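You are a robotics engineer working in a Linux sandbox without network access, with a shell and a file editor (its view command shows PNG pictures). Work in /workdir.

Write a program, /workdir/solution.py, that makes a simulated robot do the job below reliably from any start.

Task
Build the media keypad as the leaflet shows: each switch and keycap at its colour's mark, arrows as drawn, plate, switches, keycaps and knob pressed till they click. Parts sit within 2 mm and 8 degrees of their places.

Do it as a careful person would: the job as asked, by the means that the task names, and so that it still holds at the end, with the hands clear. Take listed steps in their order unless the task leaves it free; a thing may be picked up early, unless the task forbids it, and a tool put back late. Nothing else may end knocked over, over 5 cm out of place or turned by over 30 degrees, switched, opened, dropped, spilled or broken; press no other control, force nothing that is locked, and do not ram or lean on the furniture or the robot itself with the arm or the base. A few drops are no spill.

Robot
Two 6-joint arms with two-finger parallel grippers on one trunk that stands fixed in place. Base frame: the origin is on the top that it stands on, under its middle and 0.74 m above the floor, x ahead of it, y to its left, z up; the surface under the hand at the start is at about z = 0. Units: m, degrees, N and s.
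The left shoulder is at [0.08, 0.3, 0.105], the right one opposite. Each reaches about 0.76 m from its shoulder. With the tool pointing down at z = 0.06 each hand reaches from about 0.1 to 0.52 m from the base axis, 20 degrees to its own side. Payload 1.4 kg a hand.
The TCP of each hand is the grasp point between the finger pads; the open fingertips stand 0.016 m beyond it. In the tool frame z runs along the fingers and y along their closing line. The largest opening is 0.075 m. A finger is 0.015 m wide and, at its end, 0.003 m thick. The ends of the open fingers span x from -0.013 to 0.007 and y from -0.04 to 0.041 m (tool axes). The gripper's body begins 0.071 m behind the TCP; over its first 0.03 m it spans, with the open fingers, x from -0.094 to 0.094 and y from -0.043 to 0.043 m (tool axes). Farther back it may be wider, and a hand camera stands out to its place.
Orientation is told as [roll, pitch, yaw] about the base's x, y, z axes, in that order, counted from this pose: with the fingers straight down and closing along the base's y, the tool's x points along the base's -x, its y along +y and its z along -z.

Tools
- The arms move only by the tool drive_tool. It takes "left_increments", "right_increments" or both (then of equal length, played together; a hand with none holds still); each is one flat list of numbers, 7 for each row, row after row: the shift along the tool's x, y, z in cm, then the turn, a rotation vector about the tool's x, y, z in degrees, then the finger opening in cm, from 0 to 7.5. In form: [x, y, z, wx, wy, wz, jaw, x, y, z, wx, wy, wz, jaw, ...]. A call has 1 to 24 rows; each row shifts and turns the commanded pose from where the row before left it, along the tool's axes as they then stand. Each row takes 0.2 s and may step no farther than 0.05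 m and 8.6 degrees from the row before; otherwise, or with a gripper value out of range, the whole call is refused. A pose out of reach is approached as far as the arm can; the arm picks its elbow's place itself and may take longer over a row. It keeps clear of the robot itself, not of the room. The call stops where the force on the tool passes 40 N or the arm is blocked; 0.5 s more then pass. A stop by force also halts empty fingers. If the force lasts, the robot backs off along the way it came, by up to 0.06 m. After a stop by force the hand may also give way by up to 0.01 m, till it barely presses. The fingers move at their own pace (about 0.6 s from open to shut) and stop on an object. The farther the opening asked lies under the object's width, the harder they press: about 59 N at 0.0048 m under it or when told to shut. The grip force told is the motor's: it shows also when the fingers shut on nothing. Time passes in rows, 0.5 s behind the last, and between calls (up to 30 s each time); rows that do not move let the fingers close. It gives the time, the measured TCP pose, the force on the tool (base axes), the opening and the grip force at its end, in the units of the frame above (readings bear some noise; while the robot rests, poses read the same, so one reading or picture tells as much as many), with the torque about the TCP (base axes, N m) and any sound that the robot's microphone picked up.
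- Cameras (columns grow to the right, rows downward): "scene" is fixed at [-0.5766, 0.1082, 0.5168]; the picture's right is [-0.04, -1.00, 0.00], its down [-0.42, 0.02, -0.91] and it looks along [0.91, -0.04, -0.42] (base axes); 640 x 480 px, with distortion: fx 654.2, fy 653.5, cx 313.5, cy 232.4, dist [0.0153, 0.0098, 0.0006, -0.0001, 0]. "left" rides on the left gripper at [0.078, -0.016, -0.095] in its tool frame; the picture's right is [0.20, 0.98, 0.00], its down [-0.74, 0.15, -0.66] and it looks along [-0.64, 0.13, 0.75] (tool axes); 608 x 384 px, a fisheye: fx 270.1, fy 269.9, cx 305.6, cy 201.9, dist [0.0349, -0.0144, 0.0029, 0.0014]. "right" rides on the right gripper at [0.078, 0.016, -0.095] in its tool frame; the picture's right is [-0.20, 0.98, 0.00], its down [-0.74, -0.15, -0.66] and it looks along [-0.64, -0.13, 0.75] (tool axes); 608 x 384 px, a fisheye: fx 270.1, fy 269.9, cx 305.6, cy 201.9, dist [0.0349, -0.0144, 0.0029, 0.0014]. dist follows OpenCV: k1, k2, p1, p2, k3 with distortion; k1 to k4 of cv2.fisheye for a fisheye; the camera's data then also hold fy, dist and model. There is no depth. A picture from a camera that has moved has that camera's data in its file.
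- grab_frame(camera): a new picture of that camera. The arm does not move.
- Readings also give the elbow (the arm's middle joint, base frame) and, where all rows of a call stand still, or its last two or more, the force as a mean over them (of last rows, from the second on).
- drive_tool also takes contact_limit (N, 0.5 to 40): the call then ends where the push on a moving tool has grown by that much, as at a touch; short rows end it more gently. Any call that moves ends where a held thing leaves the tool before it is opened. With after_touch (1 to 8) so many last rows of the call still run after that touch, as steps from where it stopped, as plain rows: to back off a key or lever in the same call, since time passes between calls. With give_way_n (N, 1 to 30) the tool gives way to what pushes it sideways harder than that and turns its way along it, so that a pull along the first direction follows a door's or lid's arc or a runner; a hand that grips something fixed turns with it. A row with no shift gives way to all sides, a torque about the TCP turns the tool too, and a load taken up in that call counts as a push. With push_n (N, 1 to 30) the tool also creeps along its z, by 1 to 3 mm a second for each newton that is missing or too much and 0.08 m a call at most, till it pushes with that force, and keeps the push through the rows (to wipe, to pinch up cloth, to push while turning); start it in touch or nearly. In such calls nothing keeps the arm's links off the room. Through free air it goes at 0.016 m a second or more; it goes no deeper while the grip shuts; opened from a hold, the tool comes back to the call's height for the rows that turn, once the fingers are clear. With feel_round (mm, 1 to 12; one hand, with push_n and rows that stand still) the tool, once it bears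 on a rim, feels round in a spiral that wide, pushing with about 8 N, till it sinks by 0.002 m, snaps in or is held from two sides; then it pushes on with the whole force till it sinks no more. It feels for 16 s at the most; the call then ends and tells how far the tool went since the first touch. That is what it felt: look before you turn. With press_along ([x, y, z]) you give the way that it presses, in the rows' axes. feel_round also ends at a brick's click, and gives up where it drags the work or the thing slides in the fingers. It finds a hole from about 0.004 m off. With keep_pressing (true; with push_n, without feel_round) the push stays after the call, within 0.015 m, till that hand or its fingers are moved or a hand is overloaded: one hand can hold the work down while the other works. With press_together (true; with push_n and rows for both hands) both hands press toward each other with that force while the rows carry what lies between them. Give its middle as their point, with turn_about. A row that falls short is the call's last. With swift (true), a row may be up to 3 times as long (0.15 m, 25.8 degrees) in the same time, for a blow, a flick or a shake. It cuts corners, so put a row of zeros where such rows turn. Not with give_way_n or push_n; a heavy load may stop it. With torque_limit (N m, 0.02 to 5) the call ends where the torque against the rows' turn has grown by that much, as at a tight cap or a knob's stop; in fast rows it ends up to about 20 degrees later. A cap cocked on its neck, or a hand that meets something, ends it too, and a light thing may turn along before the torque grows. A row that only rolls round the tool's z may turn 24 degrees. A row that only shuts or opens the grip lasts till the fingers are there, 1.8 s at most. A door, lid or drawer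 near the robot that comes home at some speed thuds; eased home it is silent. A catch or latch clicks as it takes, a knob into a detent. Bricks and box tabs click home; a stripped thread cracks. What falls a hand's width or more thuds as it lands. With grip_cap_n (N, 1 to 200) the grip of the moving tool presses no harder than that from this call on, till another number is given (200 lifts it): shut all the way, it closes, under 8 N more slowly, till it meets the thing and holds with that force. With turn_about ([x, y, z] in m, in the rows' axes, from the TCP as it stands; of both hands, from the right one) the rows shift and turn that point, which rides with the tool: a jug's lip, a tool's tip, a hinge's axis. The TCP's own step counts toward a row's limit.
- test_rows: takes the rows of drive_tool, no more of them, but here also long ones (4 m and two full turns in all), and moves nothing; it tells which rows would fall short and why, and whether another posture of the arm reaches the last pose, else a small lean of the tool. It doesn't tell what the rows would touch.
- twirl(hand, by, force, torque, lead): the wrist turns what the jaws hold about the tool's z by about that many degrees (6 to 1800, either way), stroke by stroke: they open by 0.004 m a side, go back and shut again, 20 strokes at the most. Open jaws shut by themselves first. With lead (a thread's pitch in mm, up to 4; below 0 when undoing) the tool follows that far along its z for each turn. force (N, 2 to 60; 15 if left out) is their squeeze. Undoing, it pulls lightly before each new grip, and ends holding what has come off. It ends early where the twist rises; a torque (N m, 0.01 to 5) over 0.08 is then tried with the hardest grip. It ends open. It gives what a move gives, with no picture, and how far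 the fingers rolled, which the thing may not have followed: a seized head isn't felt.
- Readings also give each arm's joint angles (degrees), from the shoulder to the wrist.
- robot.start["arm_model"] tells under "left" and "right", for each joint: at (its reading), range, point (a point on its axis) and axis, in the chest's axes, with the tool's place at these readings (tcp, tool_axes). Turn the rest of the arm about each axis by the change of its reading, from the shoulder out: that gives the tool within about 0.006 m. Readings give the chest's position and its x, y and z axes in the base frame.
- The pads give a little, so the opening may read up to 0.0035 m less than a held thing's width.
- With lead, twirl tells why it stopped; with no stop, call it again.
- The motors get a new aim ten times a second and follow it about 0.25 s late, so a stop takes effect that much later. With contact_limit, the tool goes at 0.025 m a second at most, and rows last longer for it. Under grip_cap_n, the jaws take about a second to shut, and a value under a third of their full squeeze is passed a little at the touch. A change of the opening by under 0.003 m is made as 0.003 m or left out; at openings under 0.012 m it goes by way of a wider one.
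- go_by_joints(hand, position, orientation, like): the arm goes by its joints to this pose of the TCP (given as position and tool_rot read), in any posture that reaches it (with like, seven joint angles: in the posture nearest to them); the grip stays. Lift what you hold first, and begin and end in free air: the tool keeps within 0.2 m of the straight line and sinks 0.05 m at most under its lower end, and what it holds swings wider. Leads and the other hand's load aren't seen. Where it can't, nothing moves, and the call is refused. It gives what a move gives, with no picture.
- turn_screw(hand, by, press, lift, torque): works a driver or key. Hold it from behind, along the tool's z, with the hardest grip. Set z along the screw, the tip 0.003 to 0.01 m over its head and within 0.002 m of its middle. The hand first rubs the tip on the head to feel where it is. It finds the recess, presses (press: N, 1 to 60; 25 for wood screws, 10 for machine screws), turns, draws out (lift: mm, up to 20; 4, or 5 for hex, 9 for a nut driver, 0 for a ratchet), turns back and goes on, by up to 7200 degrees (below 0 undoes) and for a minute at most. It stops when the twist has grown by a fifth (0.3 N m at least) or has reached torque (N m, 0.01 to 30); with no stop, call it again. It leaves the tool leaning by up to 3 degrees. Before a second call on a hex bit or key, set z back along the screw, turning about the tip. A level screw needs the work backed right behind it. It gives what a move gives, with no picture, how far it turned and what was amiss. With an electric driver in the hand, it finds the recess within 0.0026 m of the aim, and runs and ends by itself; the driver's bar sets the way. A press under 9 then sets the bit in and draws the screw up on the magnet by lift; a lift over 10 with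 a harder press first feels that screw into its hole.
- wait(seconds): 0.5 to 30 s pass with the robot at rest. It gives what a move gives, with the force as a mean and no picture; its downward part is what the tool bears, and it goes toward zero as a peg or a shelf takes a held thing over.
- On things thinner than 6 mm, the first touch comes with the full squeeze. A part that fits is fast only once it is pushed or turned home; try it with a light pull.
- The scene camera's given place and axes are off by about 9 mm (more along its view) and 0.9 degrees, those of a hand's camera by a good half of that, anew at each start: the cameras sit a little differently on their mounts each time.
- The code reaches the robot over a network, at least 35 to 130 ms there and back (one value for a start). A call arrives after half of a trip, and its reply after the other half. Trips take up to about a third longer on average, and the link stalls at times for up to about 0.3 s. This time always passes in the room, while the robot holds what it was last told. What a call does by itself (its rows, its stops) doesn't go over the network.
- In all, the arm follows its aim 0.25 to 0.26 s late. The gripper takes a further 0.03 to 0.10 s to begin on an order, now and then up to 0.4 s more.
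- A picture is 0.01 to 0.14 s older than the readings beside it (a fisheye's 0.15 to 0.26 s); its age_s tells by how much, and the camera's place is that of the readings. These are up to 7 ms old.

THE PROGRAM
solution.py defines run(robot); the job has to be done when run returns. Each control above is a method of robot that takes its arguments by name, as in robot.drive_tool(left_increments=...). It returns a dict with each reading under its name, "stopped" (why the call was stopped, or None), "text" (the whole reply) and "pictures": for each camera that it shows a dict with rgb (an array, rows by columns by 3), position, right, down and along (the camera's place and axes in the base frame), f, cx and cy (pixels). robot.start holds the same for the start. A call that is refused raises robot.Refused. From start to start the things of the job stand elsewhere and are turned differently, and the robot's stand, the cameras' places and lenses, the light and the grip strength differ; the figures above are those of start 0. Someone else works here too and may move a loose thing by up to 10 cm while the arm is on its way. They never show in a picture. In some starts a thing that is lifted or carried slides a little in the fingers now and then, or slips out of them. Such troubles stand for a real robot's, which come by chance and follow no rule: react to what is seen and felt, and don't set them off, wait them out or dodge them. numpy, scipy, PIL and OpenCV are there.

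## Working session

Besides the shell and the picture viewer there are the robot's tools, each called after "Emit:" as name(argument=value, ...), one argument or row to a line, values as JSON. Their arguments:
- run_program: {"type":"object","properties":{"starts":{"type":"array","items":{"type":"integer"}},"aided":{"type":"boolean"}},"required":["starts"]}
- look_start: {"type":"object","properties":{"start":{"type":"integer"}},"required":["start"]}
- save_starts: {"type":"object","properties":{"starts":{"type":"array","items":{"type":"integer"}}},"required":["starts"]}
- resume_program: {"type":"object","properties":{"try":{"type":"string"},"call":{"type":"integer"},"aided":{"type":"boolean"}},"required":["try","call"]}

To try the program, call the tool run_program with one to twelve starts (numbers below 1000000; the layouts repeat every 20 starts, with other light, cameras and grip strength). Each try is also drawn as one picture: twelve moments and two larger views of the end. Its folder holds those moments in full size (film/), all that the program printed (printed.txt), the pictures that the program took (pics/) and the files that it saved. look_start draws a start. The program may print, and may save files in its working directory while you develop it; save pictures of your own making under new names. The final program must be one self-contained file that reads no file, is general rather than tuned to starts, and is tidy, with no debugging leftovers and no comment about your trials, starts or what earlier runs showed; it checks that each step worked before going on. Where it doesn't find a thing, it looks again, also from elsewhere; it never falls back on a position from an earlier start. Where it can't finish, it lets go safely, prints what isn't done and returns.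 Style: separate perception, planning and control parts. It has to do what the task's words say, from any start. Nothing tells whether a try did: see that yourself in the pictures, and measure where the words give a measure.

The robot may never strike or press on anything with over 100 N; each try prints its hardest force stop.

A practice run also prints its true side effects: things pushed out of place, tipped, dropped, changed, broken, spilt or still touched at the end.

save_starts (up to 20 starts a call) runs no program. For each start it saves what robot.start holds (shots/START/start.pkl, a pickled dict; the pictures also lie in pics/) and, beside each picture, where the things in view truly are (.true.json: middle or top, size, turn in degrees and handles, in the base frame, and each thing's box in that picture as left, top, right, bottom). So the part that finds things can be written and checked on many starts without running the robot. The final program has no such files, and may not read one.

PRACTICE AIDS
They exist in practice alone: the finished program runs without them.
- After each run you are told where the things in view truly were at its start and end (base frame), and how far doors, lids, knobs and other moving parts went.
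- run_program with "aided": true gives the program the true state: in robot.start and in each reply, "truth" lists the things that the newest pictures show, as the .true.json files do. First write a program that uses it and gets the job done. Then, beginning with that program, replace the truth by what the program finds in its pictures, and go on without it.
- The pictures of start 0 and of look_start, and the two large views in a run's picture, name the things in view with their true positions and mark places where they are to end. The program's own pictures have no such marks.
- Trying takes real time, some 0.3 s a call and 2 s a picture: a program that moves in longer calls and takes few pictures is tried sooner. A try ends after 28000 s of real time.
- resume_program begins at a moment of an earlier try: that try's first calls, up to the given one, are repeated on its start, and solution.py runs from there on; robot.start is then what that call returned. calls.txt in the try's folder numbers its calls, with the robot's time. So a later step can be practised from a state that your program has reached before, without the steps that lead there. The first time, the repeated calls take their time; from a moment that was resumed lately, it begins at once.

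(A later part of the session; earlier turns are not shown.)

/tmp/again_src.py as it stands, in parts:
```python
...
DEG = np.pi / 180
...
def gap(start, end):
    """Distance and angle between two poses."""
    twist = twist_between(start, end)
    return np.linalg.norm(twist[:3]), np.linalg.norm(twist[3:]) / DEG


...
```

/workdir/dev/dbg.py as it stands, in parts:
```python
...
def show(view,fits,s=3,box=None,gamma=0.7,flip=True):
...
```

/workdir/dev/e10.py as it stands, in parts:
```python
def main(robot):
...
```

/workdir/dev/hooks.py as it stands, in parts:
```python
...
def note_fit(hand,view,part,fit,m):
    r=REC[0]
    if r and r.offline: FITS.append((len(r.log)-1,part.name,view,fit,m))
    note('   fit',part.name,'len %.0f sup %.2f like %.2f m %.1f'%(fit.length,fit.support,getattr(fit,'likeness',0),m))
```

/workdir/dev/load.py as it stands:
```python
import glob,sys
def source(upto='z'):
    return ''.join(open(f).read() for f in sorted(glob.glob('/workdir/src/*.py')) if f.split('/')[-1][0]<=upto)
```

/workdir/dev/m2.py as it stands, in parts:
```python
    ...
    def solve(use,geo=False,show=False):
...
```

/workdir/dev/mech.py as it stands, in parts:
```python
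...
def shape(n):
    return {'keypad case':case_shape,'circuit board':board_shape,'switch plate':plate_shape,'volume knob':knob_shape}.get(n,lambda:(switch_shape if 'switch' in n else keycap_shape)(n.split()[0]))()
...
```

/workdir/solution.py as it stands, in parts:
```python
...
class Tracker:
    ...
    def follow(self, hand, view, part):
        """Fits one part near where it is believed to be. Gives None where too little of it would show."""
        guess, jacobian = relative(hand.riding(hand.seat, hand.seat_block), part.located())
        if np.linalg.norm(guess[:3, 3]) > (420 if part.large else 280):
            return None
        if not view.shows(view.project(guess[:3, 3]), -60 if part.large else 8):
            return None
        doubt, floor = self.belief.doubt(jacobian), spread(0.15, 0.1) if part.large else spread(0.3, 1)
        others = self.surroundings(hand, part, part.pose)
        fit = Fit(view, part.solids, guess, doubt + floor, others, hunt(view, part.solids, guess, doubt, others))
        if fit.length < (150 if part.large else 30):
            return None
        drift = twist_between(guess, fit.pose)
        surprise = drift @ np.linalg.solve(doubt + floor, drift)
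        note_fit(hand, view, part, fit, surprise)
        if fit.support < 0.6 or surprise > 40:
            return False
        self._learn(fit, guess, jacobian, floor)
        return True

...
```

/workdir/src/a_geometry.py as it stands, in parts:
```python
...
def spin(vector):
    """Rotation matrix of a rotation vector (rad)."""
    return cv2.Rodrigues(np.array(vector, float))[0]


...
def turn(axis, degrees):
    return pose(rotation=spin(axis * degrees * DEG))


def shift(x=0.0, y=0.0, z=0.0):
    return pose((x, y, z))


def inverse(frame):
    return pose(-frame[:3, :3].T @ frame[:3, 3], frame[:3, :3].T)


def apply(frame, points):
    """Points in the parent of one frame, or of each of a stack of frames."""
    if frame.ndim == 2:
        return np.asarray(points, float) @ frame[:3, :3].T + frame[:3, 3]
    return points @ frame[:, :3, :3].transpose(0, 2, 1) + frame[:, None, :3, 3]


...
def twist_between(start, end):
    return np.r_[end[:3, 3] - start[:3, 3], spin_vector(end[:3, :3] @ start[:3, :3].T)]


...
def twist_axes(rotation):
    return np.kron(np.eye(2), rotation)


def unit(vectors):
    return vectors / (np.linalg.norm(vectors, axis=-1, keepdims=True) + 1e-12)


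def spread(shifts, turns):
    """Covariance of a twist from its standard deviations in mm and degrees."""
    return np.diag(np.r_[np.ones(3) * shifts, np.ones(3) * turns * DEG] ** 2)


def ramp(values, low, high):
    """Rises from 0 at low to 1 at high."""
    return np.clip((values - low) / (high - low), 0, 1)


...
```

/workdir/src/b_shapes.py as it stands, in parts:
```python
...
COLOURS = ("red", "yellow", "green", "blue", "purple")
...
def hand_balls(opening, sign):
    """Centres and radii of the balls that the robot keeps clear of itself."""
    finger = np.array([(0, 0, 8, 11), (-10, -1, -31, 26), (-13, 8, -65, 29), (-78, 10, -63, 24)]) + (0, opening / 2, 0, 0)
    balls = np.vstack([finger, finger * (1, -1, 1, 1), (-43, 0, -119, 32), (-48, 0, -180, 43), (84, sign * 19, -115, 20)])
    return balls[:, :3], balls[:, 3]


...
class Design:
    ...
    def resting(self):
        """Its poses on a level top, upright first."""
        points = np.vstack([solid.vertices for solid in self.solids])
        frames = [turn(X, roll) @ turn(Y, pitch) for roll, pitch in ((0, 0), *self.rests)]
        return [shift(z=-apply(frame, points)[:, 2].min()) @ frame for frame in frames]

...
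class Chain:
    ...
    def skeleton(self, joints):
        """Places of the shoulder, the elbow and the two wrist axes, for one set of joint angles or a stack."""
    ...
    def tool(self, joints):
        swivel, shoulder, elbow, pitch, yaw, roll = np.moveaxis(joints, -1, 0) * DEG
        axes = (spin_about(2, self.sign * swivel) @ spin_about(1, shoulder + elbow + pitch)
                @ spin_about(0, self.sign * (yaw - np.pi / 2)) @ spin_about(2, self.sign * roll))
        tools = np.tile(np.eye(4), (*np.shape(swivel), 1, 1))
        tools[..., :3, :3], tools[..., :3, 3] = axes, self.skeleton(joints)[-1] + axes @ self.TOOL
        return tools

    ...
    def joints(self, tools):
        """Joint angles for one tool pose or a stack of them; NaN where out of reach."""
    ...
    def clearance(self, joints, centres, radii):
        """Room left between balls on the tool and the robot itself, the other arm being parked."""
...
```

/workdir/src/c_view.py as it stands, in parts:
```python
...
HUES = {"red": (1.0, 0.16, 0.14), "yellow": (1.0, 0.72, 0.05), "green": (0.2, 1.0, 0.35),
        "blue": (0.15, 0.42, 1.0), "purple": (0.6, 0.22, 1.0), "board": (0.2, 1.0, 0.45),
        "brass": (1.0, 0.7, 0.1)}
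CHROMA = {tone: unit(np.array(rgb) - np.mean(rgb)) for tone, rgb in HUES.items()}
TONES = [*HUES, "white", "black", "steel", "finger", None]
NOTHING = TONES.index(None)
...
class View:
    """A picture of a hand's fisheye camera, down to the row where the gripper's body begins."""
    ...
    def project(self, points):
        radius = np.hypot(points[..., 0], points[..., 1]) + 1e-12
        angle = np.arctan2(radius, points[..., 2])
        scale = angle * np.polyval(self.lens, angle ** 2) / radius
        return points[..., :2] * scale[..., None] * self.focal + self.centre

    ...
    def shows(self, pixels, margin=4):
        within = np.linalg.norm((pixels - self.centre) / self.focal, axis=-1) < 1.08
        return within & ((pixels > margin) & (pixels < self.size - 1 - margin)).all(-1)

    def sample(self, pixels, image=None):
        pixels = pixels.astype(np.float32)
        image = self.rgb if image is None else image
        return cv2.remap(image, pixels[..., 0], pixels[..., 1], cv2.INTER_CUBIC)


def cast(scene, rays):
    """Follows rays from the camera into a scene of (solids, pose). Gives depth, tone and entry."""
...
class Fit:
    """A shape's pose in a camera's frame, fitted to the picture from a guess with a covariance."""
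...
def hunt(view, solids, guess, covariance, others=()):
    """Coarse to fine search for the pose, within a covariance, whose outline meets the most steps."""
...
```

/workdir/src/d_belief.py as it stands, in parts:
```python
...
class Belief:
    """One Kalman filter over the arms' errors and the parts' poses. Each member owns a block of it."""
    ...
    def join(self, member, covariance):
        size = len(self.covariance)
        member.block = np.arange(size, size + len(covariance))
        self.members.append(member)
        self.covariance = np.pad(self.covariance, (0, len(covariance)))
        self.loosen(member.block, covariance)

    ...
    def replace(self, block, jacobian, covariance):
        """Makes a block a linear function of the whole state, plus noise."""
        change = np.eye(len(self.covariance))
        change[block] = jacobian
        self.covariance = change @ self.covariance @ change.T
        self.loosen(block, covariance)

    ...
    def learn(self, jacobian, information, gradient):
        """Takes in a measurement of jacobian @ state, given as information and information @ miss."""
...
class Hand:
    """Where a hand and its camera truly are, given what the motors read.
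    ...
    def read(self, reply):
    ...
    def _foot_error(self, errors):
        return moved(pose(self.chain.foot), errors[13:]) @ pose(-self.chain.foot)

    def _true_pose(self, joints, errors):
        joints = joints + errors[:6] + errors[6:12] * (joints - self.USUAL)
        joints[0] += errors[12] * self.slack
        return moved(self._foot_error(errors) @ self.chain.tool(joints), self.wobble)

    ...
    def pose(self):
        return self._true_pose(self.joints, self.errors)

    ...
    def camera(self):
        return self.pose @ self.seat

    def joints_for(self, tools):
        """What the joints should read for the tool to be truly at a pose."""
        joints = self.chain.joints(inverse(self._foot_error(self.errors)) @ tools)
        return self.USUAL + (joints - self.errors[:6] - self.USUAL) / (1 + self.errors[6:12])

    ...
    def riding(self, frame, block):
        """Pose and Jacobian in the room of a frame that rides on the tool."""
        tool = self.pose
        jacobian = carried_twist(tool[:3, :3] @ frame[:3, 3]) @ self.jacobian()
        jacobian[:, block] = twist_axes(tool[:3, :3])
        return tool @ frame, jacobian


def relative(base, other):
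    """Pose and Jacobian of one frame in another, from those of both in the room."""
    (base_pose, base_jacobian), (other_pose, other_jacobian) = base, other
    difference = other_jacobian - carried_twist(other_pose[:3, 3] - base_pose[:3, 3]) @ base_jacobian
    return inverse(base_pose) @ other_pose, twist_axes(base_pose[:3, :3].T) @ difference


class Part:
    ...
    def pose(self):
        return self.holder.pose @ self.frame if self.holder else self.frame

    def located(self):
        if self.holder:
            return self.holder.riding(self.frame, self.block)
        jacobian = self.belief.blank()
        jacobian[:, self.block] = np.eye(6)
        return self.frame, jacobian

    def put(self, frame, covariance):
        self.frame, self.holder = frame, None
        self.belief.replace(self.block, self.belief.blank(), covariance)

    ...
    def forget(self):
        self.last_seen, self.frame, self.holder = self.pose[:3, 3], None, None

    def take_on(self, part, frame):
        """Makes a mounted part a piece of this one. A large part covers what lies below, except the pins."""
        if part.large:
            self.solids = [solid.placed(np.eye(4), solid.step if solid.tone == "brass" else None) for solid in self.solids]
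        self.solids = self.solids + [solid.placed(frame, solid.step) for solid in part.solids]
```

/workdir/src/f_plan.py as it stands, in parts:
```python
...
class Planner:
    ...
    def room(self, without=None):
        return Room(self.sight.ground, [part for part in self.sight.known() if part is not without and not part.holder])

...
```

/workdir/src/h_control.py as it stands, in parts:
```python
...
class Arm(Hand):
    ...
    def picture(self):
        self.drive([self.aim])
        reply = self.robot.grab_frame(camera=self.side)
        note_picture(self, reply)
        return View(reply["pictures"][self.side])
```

```bash
cd /workdir; python - <<'E'
s=open('src/d_belief.py').read()
s=s.replace('''    def joints_for(self, tools):''','''    def tools_at(self, joints):
        """Where the tool would truly be at these readings."""
        return self._foot_error(self.errors) @ self.chain.tool(joints + self.errors[:6] + self.errors[6:12] * (joints - self.USUAL))

    def joints_for(self, tools):''')
s=s.replace('''        joints = joints + errors[:6] + errors[6:12] * (joints - self.USUAL)
        joints[0] += errors[12] * self.slack
''','''        joints = joints + errors[:6] + errors[6:12] * (joints - self.USUAL)
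        joints[0] += errors[12] * self.slack
''')
s=s.replace('''    def located(self):''','''    def contour(self):
        """A coarse grid of points over the box around it."""
        spans = zip(self.points.min(0), self.points.max(0))
        return np.array(list(itertools.product(*(np.linspace(low, high, int((high - low) / 25) + 2) for low, high in spans))))

    def located(self):''')
open('src/d_belief.py','w').write(s)
E
cat > src/e_sight.py <<'E'
# ======================================================================================
# Perception: spotting and recognising the parts
# ======================================================================================

VIVID = {"red": (0.45, 0.75), "yellow": (0.4, 0.7), "green": (0.12, 0.32), "blue": (0.17, 0.4), "purple": (0.15, 0.35)}
SEEN_AS = {"board": "green", "brass": "yellow"}


def tone_matches(rgb, table):
    """How well each colour matches each tone, from 0 to 1, given the table's brightness."""
    grey = rgb.mean(-1)
    chroma = (rgb - grey[..., None]) / (grey[..., None] + 10)
    strengths = chroma @ np.array([CHROMA[colour] for colour in COLOURS]).T
    matches = {colour: ramp(strengths[..., index], *VIVID[colour]) * (strengths.argmax(-1) == index)
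               for index, colour in enumerate(COLOURS)}
    pale = 1 - sum(matches.values())
    matches.update(white=pale * ramp(grey / table, 0.75, 1.05), black=pale * ramp(grey / table, 0.6, 0.35), steel=pale)
    return matches | {tone: matches[colour] for tone, colour in SEEN_AS.items()}


@dataclass
class Blob:
    """A patch of one tone in a picture."""

    tone: str
    pixels: np.ndarray
    eye: np.ndarray
    ray: np.ndarray     # toward its middle, in the room's axes
    solid_angle: float

    def at(self, height):
        return self.eye + self.ray * (height - self.eye[2]) / self.ray[2]

    @property
    def distance(self):
        return np.linalg.norm(self.at(10) - self.eye)

    @property
    def area(self):
        return self.solid_angle * self.distance ** 2


class Look:
    """A picture at half size, sorted by colour, with what the robot and the known parts take up of it."""

    def __init__(self, view, camera, scene, robot_balls):
        self.view, self.camera, self.scene = view, camera, scene
        rgb = cv2.resize(view.rgb, None, fx=0.5, fy=0.5, interpolation=cv2.INTER_AREA)
        self.pixels = np.stack(np.indices(rgb.shape[:2])[::-1], -1) * 2 + 0.5
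        rays = view.rays(self.pixels)
        self.rays = rays @ camera[:3, :3].T
        _, self.tones, entry = (values.reshape(rgb.shape[:2]) for values in cast(scene, rays.reshape(-1, 3)))
        self.taken = grown(entry > 0, 3)
        offsets, radii = robot_balls[:, :3] - camera[:3, 3], robot_balls[:, 3]
        robot = (self.rays @ offsets.T > np.sqrt(((offsets ** 2).sum(1) - radii ** 2).clip(1))).any(-1)
        self.open = view.shows(self.pixels) & ~grown(entry == 0, 2) & ~robot & (self.rays[..., 2] < -0.42)
        level = rgb[self.open & ~self.taken].reshape(-1, 3)
        level = level if len(level) > 100 else rgb.reshape(-1, 3)
        greys = level[np.ptp(level, axis=1) <= max(0.25, np.percentile(np.ptp(level, axis=1) / (level.max(1) + 1), 10)) * (level.max(1) + 1)]
        self.balance = greys.mean() / greys.mean(0)
        self.rgb = rgb * self.balance
        self.table = np.percentile((level * self.balance).max(1), 40)
        self.matches = tone_matches(self.rgb, self.table)

    def blobs(self, tone):
        """The patches of a tone that no known part accounts for."""
        alike = [TONES.index(other) for other in TONES if SEEN_AS.get(other, other) == tone]
        known = self.taken if tone == "black" else grown(np.isin(self.tones, alike), 3)
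        mask = (self.matches[tone] > 0.5) & self.open & ~known
        count, labels = cv2.connectedComponents(np.uint8(grown(mask, 1)))
        members = [(labels == label) & mask for label in range(1, count)]
        return [Blob(tone, self.pixels[member], self.camera[:3, 3], unit(self.rays[member].mean(0)),
                     member.sum() * 4 / self.view.focal.prod()) for member in members]

    def labels(self):
        """What each pixel tells of the table."""
        brightness = self.rgb.max(-1) / self.table
        vivid = sum(self.matches[colour] for colour in COLOURS) > 0.5
        labels = np.where(vivid | (brightness < 0.62), Ground.CLUTTER, Ground.BARE)
        labels[(brightness > 1.35) & ~vivid] = Ground.BRIGHT
        labels[self.taken] = Ground.UNSEEN
        return labels


def grown(mask, pixels):
    return cv2.dilate(np.uint8(mask), np.ones((2 * pixels + 1,) * 2, np.uint8)) > 0


class Patch:
    """The pixels around a blob, against which guesses of a part's pose are tried."""

    TELLING = [TONES.index("white"), TONES.index("steel")]

    def __init__(self, look, blob):
        self.look, self.blob = look, blob
        low, high = blob.pixels.min(0), blob.pixels.max(0)
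        border = min(20, 4 + 0.45 * (high - low).max())
        step = max(1, np.sqrt((high - low + 2 * border).prod() / 2000))
        pixels = np.stack(np.meshgrid(*(np.arange(a - border, b + border, step) for a, b in zip(low, high))), -1)
        colours = look.view.sample(pixels).clip(0).reshape(-1, 3) * look.balance
        pixels = pixels.reshape(-1, 2)
        self.rays = look.view.rays(pixels)
        self.cover = np.where(look.view.shows(pixels), cast(look.scene, self.rays)[0], 0)
        matches = tone_matches(colours, look.table)
        self.matches = np.array([matches.get(tone, np.zeros(len(colours))) for tone in TONES])
        outline = cv2.convexHull(np.float32(blob.pixels))
        self.own = matches[blob.tone] * np.array([cv2.pointPolygonTest(outline, tuple(pixel), True) > -3 for pixel in pixels])
        self.matches[NOTHING] = 1 - self.own
        self.main = np.array([SEEN_AS.get(tone, tone) == blob.tone for tone in TONES])

    def _tones(self, solids, frame):
        depth, tones, _ = cast([(solids, frame)], self.rays)
        return np.where(depth < self.cover, tones, NOTHING)

    def centred(self, solids, frame):
        """The pose shifted on the level so that the shape's main tone lies on the blob."""
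        shown = self.main[self._tones(solids, frame)]
        if not shown.any():
            return frame
        up = self.look.camera[2, :3]
        found, drawn = (ray * (frame[:3, 3] @ up + 10) / (ray @ up) for ray in (self.own @ self.rays, shown @ self.rays))
        return pose(found - drawn) @ frame

    def mismatch(self, solids, frame):
        """The pixels that disagree with a pose, as a share of the blob. Signs and stems count more."""
        tones = self._tones(solids, frame)
        wrong = 1 - self.matches[tones, np.arange(len(tones))]
        telling = np.isin(tones, self.TELLING) | (self.main[tones] & (self.matches[TONES.index("white")] > 0.5))
        return (wrong * (1 + 2 * telling)).sum() / max(self.own.sum(), 1)


def fitted(look, part, frame, shifts, turns):
    """Fits a part near a pose in the camera's frame, given how far off it may be in its own axes."""
    axes = twist_axes(frame[:3, :3])
    doubt = axes @ spread(shifts, turns) @ axes.T
    return Fit(look.view, part.solids, frame, doubt, look.scene, hunt(look.view, part.solids, frame, doubt, look.scene))


def recognise(look, blob, parts):
    """The part among these that a blob shows, with its fit, or None."""
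    patch, to_camera, guesses = Patch(look, blob), inverse(look.camera), []
    for part in parts:
        middle = (part.points.min(0) + part.points.max(0)) / 2 * (not part.large)
        for index, rest in enumerate(part.design.resting()):
            for yaw in range(0, 360 // (1 if index else len(part.design.turns)), 15):
                frame = turn(Z, yaw) @ rest
                frame[:2, 3] += (blob.at(apply(frame, middle)[2]) - apply(frame, middle))[:2]
                frame = patch.centred(part.solids, to_camera @ frame)
                guesses.append((patch.mismatch(part.solids, frame) + 0.03 * bool(index), part, frame))
    tried, results = [], []
    for _, part, frame in sorted(guesses, key=lambda guess: guess[0]):
        if len(tried) < 7 and all(other is not part or gap(frame, before)[1] > 20 for other, before in tried):
            tried.append((part, frame))
            fit = fitted(look, part, frame, *(((6, 4, 8), (4, 8, 6)) if part.large else ((1.5, 1.5, 4), (3, 3, 8))))
            results.append((patch.mismatch(part.solids, fit.pose) + 0.6 * (1 - fit.support), part, fit))
    results.sort(key=lambda result: result[0])
    note_guesses(look, blob, results)
    fault, part, fit = results[0]
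    return (part, fit) if fault < 0.65 and fit.support > 0.6 else None


def recognise_by_marks(look, blobs, part):
    """The fit of a large part that is found by its pins or colour marks, or None."""
    marks = [(SEEN_AS.get(solid.tone, solid.tone), solid.centre) for solid in part.solids
             if solid.tone in HUES and solid.radius < 15]
    blobs = [blob for blob in blobs if 8 < blob.area < 600 and blob.distance < 400]
    pairs = [(blob, centre) for tone, centre in marks for blob in blobs if blob.tone == tone]
    eye, guesses = look.camera[:3, 3], []
    for (first, near), (second, far) in itertools.combinations(pairs, 2):
        seen, meant = second.at(far[2]) - first.at(near[2]), far - near
        if np.hypot(*meant[:2]) < 20 or not 0.85 < np.hypot(*seen[:2]) / np.hypot(*meant[:2]) < 1.2:
            continue
        frame = turn(Z, (np.arctan2(seen[1], seen[0]) - np.arctan2(meant[1], meant[0])) / DEG)
        frame[:3, 3] = eye + (first.at(near[2]) - eye) * np.hypot(*meant[:2]) / np.hypot(*seen[:2]) - frame[:3, :3] @ near
        met = {}
        for blob, centre in pairs:
            miss = np.linalg.norm(np.cross(apply(frame, centre) - eye, blob.ray))
            met[id(blob)] = max(met.get(id(blob), 0), ramp(miss, 10, 2))
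        guesses.append((sum(met.values()), frame))
    for score, frame in sorted(guesses, key=lambda guess: -guess[0])[:3]:
        if score > 2.4:
            fit = fitted(look, part, inverse(look.camera) @ frame, (4, 4, 8), (3, 2, 3))
            note_guesses(look, None, [(score, part, fit)])
            if fit.support > 0.6 and fit.length > 200:
                return fit
    return None


class Ground:
    """A map of the table: where it is bare, where something lies, and where something tall and bright stands."""

    CELL, CORNER, SHAPE = 2.0, np.array([-300, -760]), (560, 760)
    UNSEEN, BARE, CLUTTER, BRIGHT = range(4)

    def __init__(self):
        self.points = np.stack([*(np.indices(self.SHAPE) * self.CELL + self.CORNER[:, None, None]), np.zeros(self.SHAPE)], -1)
        self.labels = np.full(self.SHAPE, self.UNSEEN, np.uint8)
        self.distance = np.full(self.SHAPE, 560.0)

    def cells(self, points):
        cells = ((points[..., :2] - self.CORNER) / self.CELL + 0.5).astype(int).clip(0, np.array(self.SHAPE) - 1)
        return cells[..., 0], cells[..., 1]

    def update(self, look):
        """Takes over what a picture shows from about as near as any before it."""
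        distance = np.linalg.norm(self.points - look.camera[:3, 3], axis=-1)
        cells = np.nonzero(distance < self.distance + 40)
        pixels = look.view.project(apply(inverse(look.camera), self.points[cells]))
        columns, rows = (pixels / 2).astype(int).clip(0, np.array(look.open.shape[::-1]) - 1).T
        labels = look.labels()[rows, columns]
        told = look.open[rows, columns] & ((labels != self.UNSEEN) | (self.labels[cells] != self.BARE))
        cells, labels = (cells[0][told], cells[1][told]), labels[told]
        self.labels[cells] = labels
        self.distance[cells] = np.where(labels == self.UNSEEN, 560, distance[cells])

    def depth_in_tall(self):
        """How far each cell lies inside a large bright thing such as the leaflet; negative outside."""
        bright = cv2.morphologyEx(np.uint8(self.labels == self.BRIGHT), cv2.MORPH_OPEN, np.ones((4, 4), np.uint8))
        bright = cv2.morphologyEx(bright, cv2.MORPH_CLOSE, np.ones((13, 13), np.uint8))
        outlines = cv2.findContours(bright, cv2.RETR_EXTERNAL, cv2.CHAIN_APPROX_SIMPLE)[0]
        tall = np.zeros(self.SHAPE, np.uint8)
        for outline in outlines:
            if cv2.contourArea(outline) * self.CELL ** 2 > 15000:
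                cv2.fillPoly(tall, [outline], 1)
        inside, outside = (cv2.distanceTransform(mask, cv2.DIST_L2, 3).clip(0, 200) for mask in (tall, 1 - tall))
        return (inside - outside) * self.CELL


class Sight:
    """Takes pictures and keeps the belief, the map and the list of unexplained blobs up to date."""

    def __init__(self, belief, hands, parts):
        self.belief, self.hands, self.parts = belief, hands, parts
        self.keypad, self.mounted = parts[0], {}
        self.ground, self.sightings = Ground(), []
        self.table_points = [hand.chain.foot[:2] for hand in hands]

    def known(self):
        return [part for part in self.parts if part.frame is not None]

    def held_by(self, hand):
        return next((part for part in self.parts if part.holder is hand), None)

    def seat(self, part):
        """A part's place in the keypad. The plate, once it is on, tells where the windows are."""
        seat = shift(*part.design.seat)
        plate = self.parts[2]
        return self.mounted[plate] @ inverse(shift(*plate.design.seat)) @ seat if plate in self.mounted else seat

    def mount(self, part, frame):
        self.mounted[part] = frame
        self.keypad.take_on(part, frame)
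        part.forget()

    def _learn(self, hand, located, fit, floor):
        guess, jacobian = relative(hand.riding(hand.seat, hand.seat_block), located)
        soften = np.linalg.inv(np.eye(6) + fit.information @ floor)
        gradient = fit.gradient + fit.information @ twist_between(guess, fit.pose)
        self.belief.learn(jacobian, soften @ fit.information, soften @ gradient)

    def fit_fingers(self, hand, view):
        located = (hand.pose, hand.jacobian())
        guess, jacobian = relative(hand.riding(hand.seat, hand.seat_block), located)
        doubt, floor = self.belief.doubt(jacobian), spread(0.1, 0.05)
        fit = Fit(view, hand.fingers, guess, doubt + floor, start=hunt(view, hand.fingers, guess, doubt))
        if fit.support > 0.6:
            self._learn(hand, located, fit, floor)

    def _scene(self, hand, parts):
        to_camera = inverse(hand.camera)
        return [(hand.fingers, inverse(hand.seat))] + [(part.solids, to_camera @ part.pose) for part in parts]

    @staticmethod
    def _floor(part):
        """What no fit of a part can tell, since its shape is known only so well."""
        return spread(0.15, 0.1) if part.large else spread(0.3, 1)

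    def follow(self, hand, view, part):
        """Fits one part near where it is believed to be. Gives None where too little of it would show."""
        guess, jacobian = relative(hand.riding(hand.seat, hand.seat_block), part.located())
        if np.linalg.norm(guess[:3, 3]) > (420 if part.large else 260):
            return None
        if not view.shows(view.project(guess[:3, 3]), -60 if part.large else 8):
            return None
        doubt, floor = self.belief.doubt(jacobian), self._floor(part)
        others = self._scene(hand, [other for other in self.known() if other is not part
                                    and gap(other.pose, part.pose)[0] < 40 + other.radius + part.radius])
        fit = Fit(view, part.solids, guess, doubt + floor, others, hunt(view, part.solids, guess, doubt, others))
        if fit.length < (150 if part.large else 30):
            return None
        drift = twist_between(guess, fit.pose)
        surprise = drift @ np.linalg.solve(doubt + floor, drift)
        note_fit(hand, view, part, fit, surprise)
        if fit.support < 0.6 or surprise > 40:
            return False
        self._learn(hand, part.located(), fit, floor)
        return True

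    def _register(self, hand, part, fit):
        """Enters a part that was just recognised, with what is likely of how it lies."""
        frame = hand.camera @ fit.pose
        rest = min(part.design.resting(), key=lambda rest: np.linalg.norm(rest[2, :3] - frame[2, :3]))
        lowest = apply(frame, part.points)[:, 2].min()
        if part is self.keypad:
            height, height_doubt, lean_doubt = 0, 0.2, 0.2
        elif part.large or lowest > 10:
            height, height_doubt, lean_doubt = lowest, 10, 8
        else:
            height, height_doubt, lean_doubt = 1.5, 2, 3
        frame[:3, :3] = spin(np.cross(frame[:3, :3] @ rest[2, :3], Z)) @ frame[:3, :3]
        frame[2, 3] = rest[2, 3] + height
        part.put(frame, spread((40, 40, height_doubt), (lean_doubt, lean_doubt, 20)))
        self._learn(hand, part.located(), fit, self._floor(part))
        self.table_points.append(part.pose[:2, 3])
        note_found(part)

    def _look(self, hand, view):
        balls = [np.linspace((0, 0, 0, 50), (0, 0, 70, 45), 3), np.linspace((0, 0, 100, 32), (-80, 0, 500, 32), 20)]
        for other in self.hands:
            links = [other.chain.foot, *other.chain.skeleton(other.joints), other.pose[:3, 3]][:3 if other is hand else None]
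            balls += [np.linspace((*start, 55), (*end, 55), 9) for start, end in zip(links, links[1:])]
        near = [part for part in self.known() if gap(part.pose, hand.camera)[0] < 650]
        return Look(view, hand.camera, self._scene(hand, near), np.vstack(balls))

    def survey(self, hand, view, wanted=()):
        """Makes the most of a picture. A wanted part that should show and does not is forgotten."""
        for part in sorted(self.known(), key=lambda part: (not part.large, part not in wanted)):
            if self.follow(hand, view, part) is False and part in wanted:
                part.forget()
        look = self._look(hand, view)
        for part in self.parts[:3]:
            if part.frame is None and part not in self.mounted and self._find_large(hand, look, part):
                look = self._look(hand, view)
        self.ground.update(look)
        blobs = self._small_blobs(look)
        found = [blob for blob in blobs if blob.distance < 235 and self._find_small(hand, look, blob)]
        if found:
            self.ground.update(self._look(hand, view))
        self.sightings += [blob for blob in blobs if all(blob is not other for other in found)]

    def _find_large(self, hand, look, part):
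        if part.design.tone in COLOURS:
            blobs = [blob for blob in look.blobs(part.design.tone) if blob.area > 1200]
            self.sightings += blobs
            results = (recognise(look, blob, [part]) for blob in blobs if blob.area > 3500 and blob.distance < 380)
            fit = next((result[1] for result in results if result), None)
        else:
            fit = recognise_by_marks(look, [blob for colour in COLOURS for blob in look.blobs(colour)], part)
        if fit:
            self._register(hand, part, fit)
        return bool(fit)

    def _small_blobs(self, look):
        tall = self.ground.depth_in_tall()
        return [blob for tone in (*COLOURS, "black") for blob in look.blobs(tone)
                if (150 if tone == "black" else 45) < blob.area < 900 and tall[self.ground.cells(blob.at(0))] < 10]

    def _find_small(self, hand, look, blob):
        alike = [part for part in self.parts[3:] if part.design.tone == blob.tone]
        if all(part in self.mounted or part.holder for part in alike):
            return False
        part, fit = recognise(look, blob, alike) or (None, None)
        if part is None or part in self.mounted or part.holder:
            return False
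        self._register(hand, part, fit)
        return True

    def bare_spots(self, room, count, radius):
        """Points well apart on bare table among the parts, nearest first to where both arms work best."""
        bare = np.uint8((self.ground.labels == Ground.BARE) & (room.tops == 0))
        roomy = cv2.distanceTransform(bare, cv2.DIST_L2, 3) * Ground.CELL > radius
        points = self.ground.points[::5, ::5][roomy[::5, ::5]]
        sides = ConvexHull(self.table_points).equations
        points = points[(points[:, :2] @ sides[:, :2].T + sides[:, 2] < 30).all(1)]
        spots = []
        for point in sorted(points, key=lambda point: np.hypot(point[0] - 300, point[1] / 2)):
            if len(spots) < count and all(np.linalg.norm(point - spot) > 45 for spot in spots):
                spots.append(point)
        return spots


E
cat > dev/cov.py <<'E'
from load import *
import pickle
exec(source('f')); np.set_printoptions(suppress=True,linewidth=200,precision=0)
st=pickle.load(open('../shots/0/start.pkl','rb')); B=Belief(); H={s:Hand(B,s,st) for s in('left','right')}
V=View(st['pictures']['left']); h=H['left']
g=np.stack(np.meshgrid(np.arange(-80,620,20),np.arange(-200,640,20),[10],indexing='ij'),-1).reshape(-1,3).astype(float)
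def cover(q):
    cam=h.chain.tool(q)@h.seat; P=apply(inverse(cam),g); d=np.linalg.norm(P,axis=1); r=unit(P)
    ok=V.shows(V.project(P),14)&np.isinf(cast([(h.fingers,inverse(h.seat))],r)[0])&((r@cam[:3,:3].T)[:,2]<-.45)
    sk=h.chain.skeleton(q); bl=np.vstack([np.linspace((0,0,0,50),(0,0,70,45),3),np.linspace((0,0,100,32),(-80,0,500,32),20),np.linspace((*h.chain.foot,55),(*sk[0],55),5),np.linspace((*sk[0],55),(*sk[1],55),9)])
    o=bl[:,:3]-cam[:3,3]; ok&=~((r@cam[:3,:3].T)@o.T>np.sqrt(((o**2).sum(1)-bl[:,3]**2).clip(1))).any(1)
    return np.where(ok,d,999)
if __name__=='__main__':
    C=[]
    for j1 in(0,20,40,60,75):
      for b in[(0,95,84),(-20,115,82),(15,85,76),(15,75,85),(25,70,75)]:
        for j7 in(-110,-75,-40,0,40,75,110):
            q=np.array((j1,*b,90,j7),float)
            if b[0]>0 and j1<20: continue
            if h.chain.clearance(q[None],*hand_balls(75,-1))[0]>20: C.append((q,cover(q)))
    w=np.exp(-(np.hypot(g[:,0]-250,g[:,1]-100)/520)**6)*(g[:,1]>-30)*(np.hypot(g[:,0]-60,g[:,1]-300)>90)*(np.hypot(g[:,0],g[:,1])>60)*((g[:,0]>80)|(g[:,1]<200))
    val=lambda d:ramp(d,480,320); miss=1-.85*val(cover(h.joints)); chosen=[]
    for k in range(7):
        q,c=max(C,key=lambda c:(w*miss*val(c[1])).sum()); miss=miss*(1-.85*val(c)); print(q,h.chain.tool(q)[:3,3],round((w*miss).sum()/w.sum(),3),round((w*(miss>.6)).sum()/w.sum(),3))
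        if k==4: m5=miss.copy()
    print('\n'.join(''.join(' ' if a<.3 else str(int(min(9,m*10))) for a,m in zip(ra[::-1],rm[::-1])) for ra,rm in zip(w.reshape(35,-1)[::-1],m5.reshape(35,-1)[::-1])))
E
cd dev; OMP_NUM_THREADS=1 python cov.py
```

```text
[ 20. -20. 115.  82.  90.   0.] [199. 250. 149.] 0.38 0.251
[ 40.   0.  95.  84.  90. 110.] [254.  83. 167.] 0.251 0.14
[  0. -20. 115.  82.  90.   0.] [208. 300. 149.] 0.191 0.098
[20. 25. 70. 75. 90.  0.] [416. 170. 138.] 0.137 0.06
[ 75.   0.  95.  84.  90. -40.] [149.  76. 167.] 0.093 0.032
[  0.   0.  95.  84.  90. -75.] [322. 343. 167.] 0.077 0.021
[20. 25. 70. 75. 90. 75.] [432. 119. 144.] 0.063 0.018
      987762211111333222221122568         
     9877661110000022111100111455         
     8876651000000011111000003344         
    54366544000000001110000002211         
   543215443000000000000000011000         
   542210432000000000000000010000         
  5443110001000000000000000000000         
  5432200000100000000000000000000         
 54432110000000000000000000000000         
 54321111000000000000000000000000         
 54211110000000000000000000000000         
543210100000000000000000000000000         
542110000000000000000000000000000         
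532100000000000000000000000000000         
432100000000000000000000000000000         
761100000000000000000000000000000         
654300000000000000000000000000000         
643221100000000000000000000000000         
743211000000000000000000000000000         
653211000000000000000000000000000         
654210000000000000000000000000000         
654330000000000000000000000000000         
654322000000000000000000000000000         
65432210000000     00000000000000         
6543221111111       3200000000000         
 94322111119         320000000000         
                      20000000011         
                      000000001 1         
                      0000000             
                      0000000             
                      000000              
                      0000000             
                      1111111             
                      111111333 9         
                      22222234499         
```

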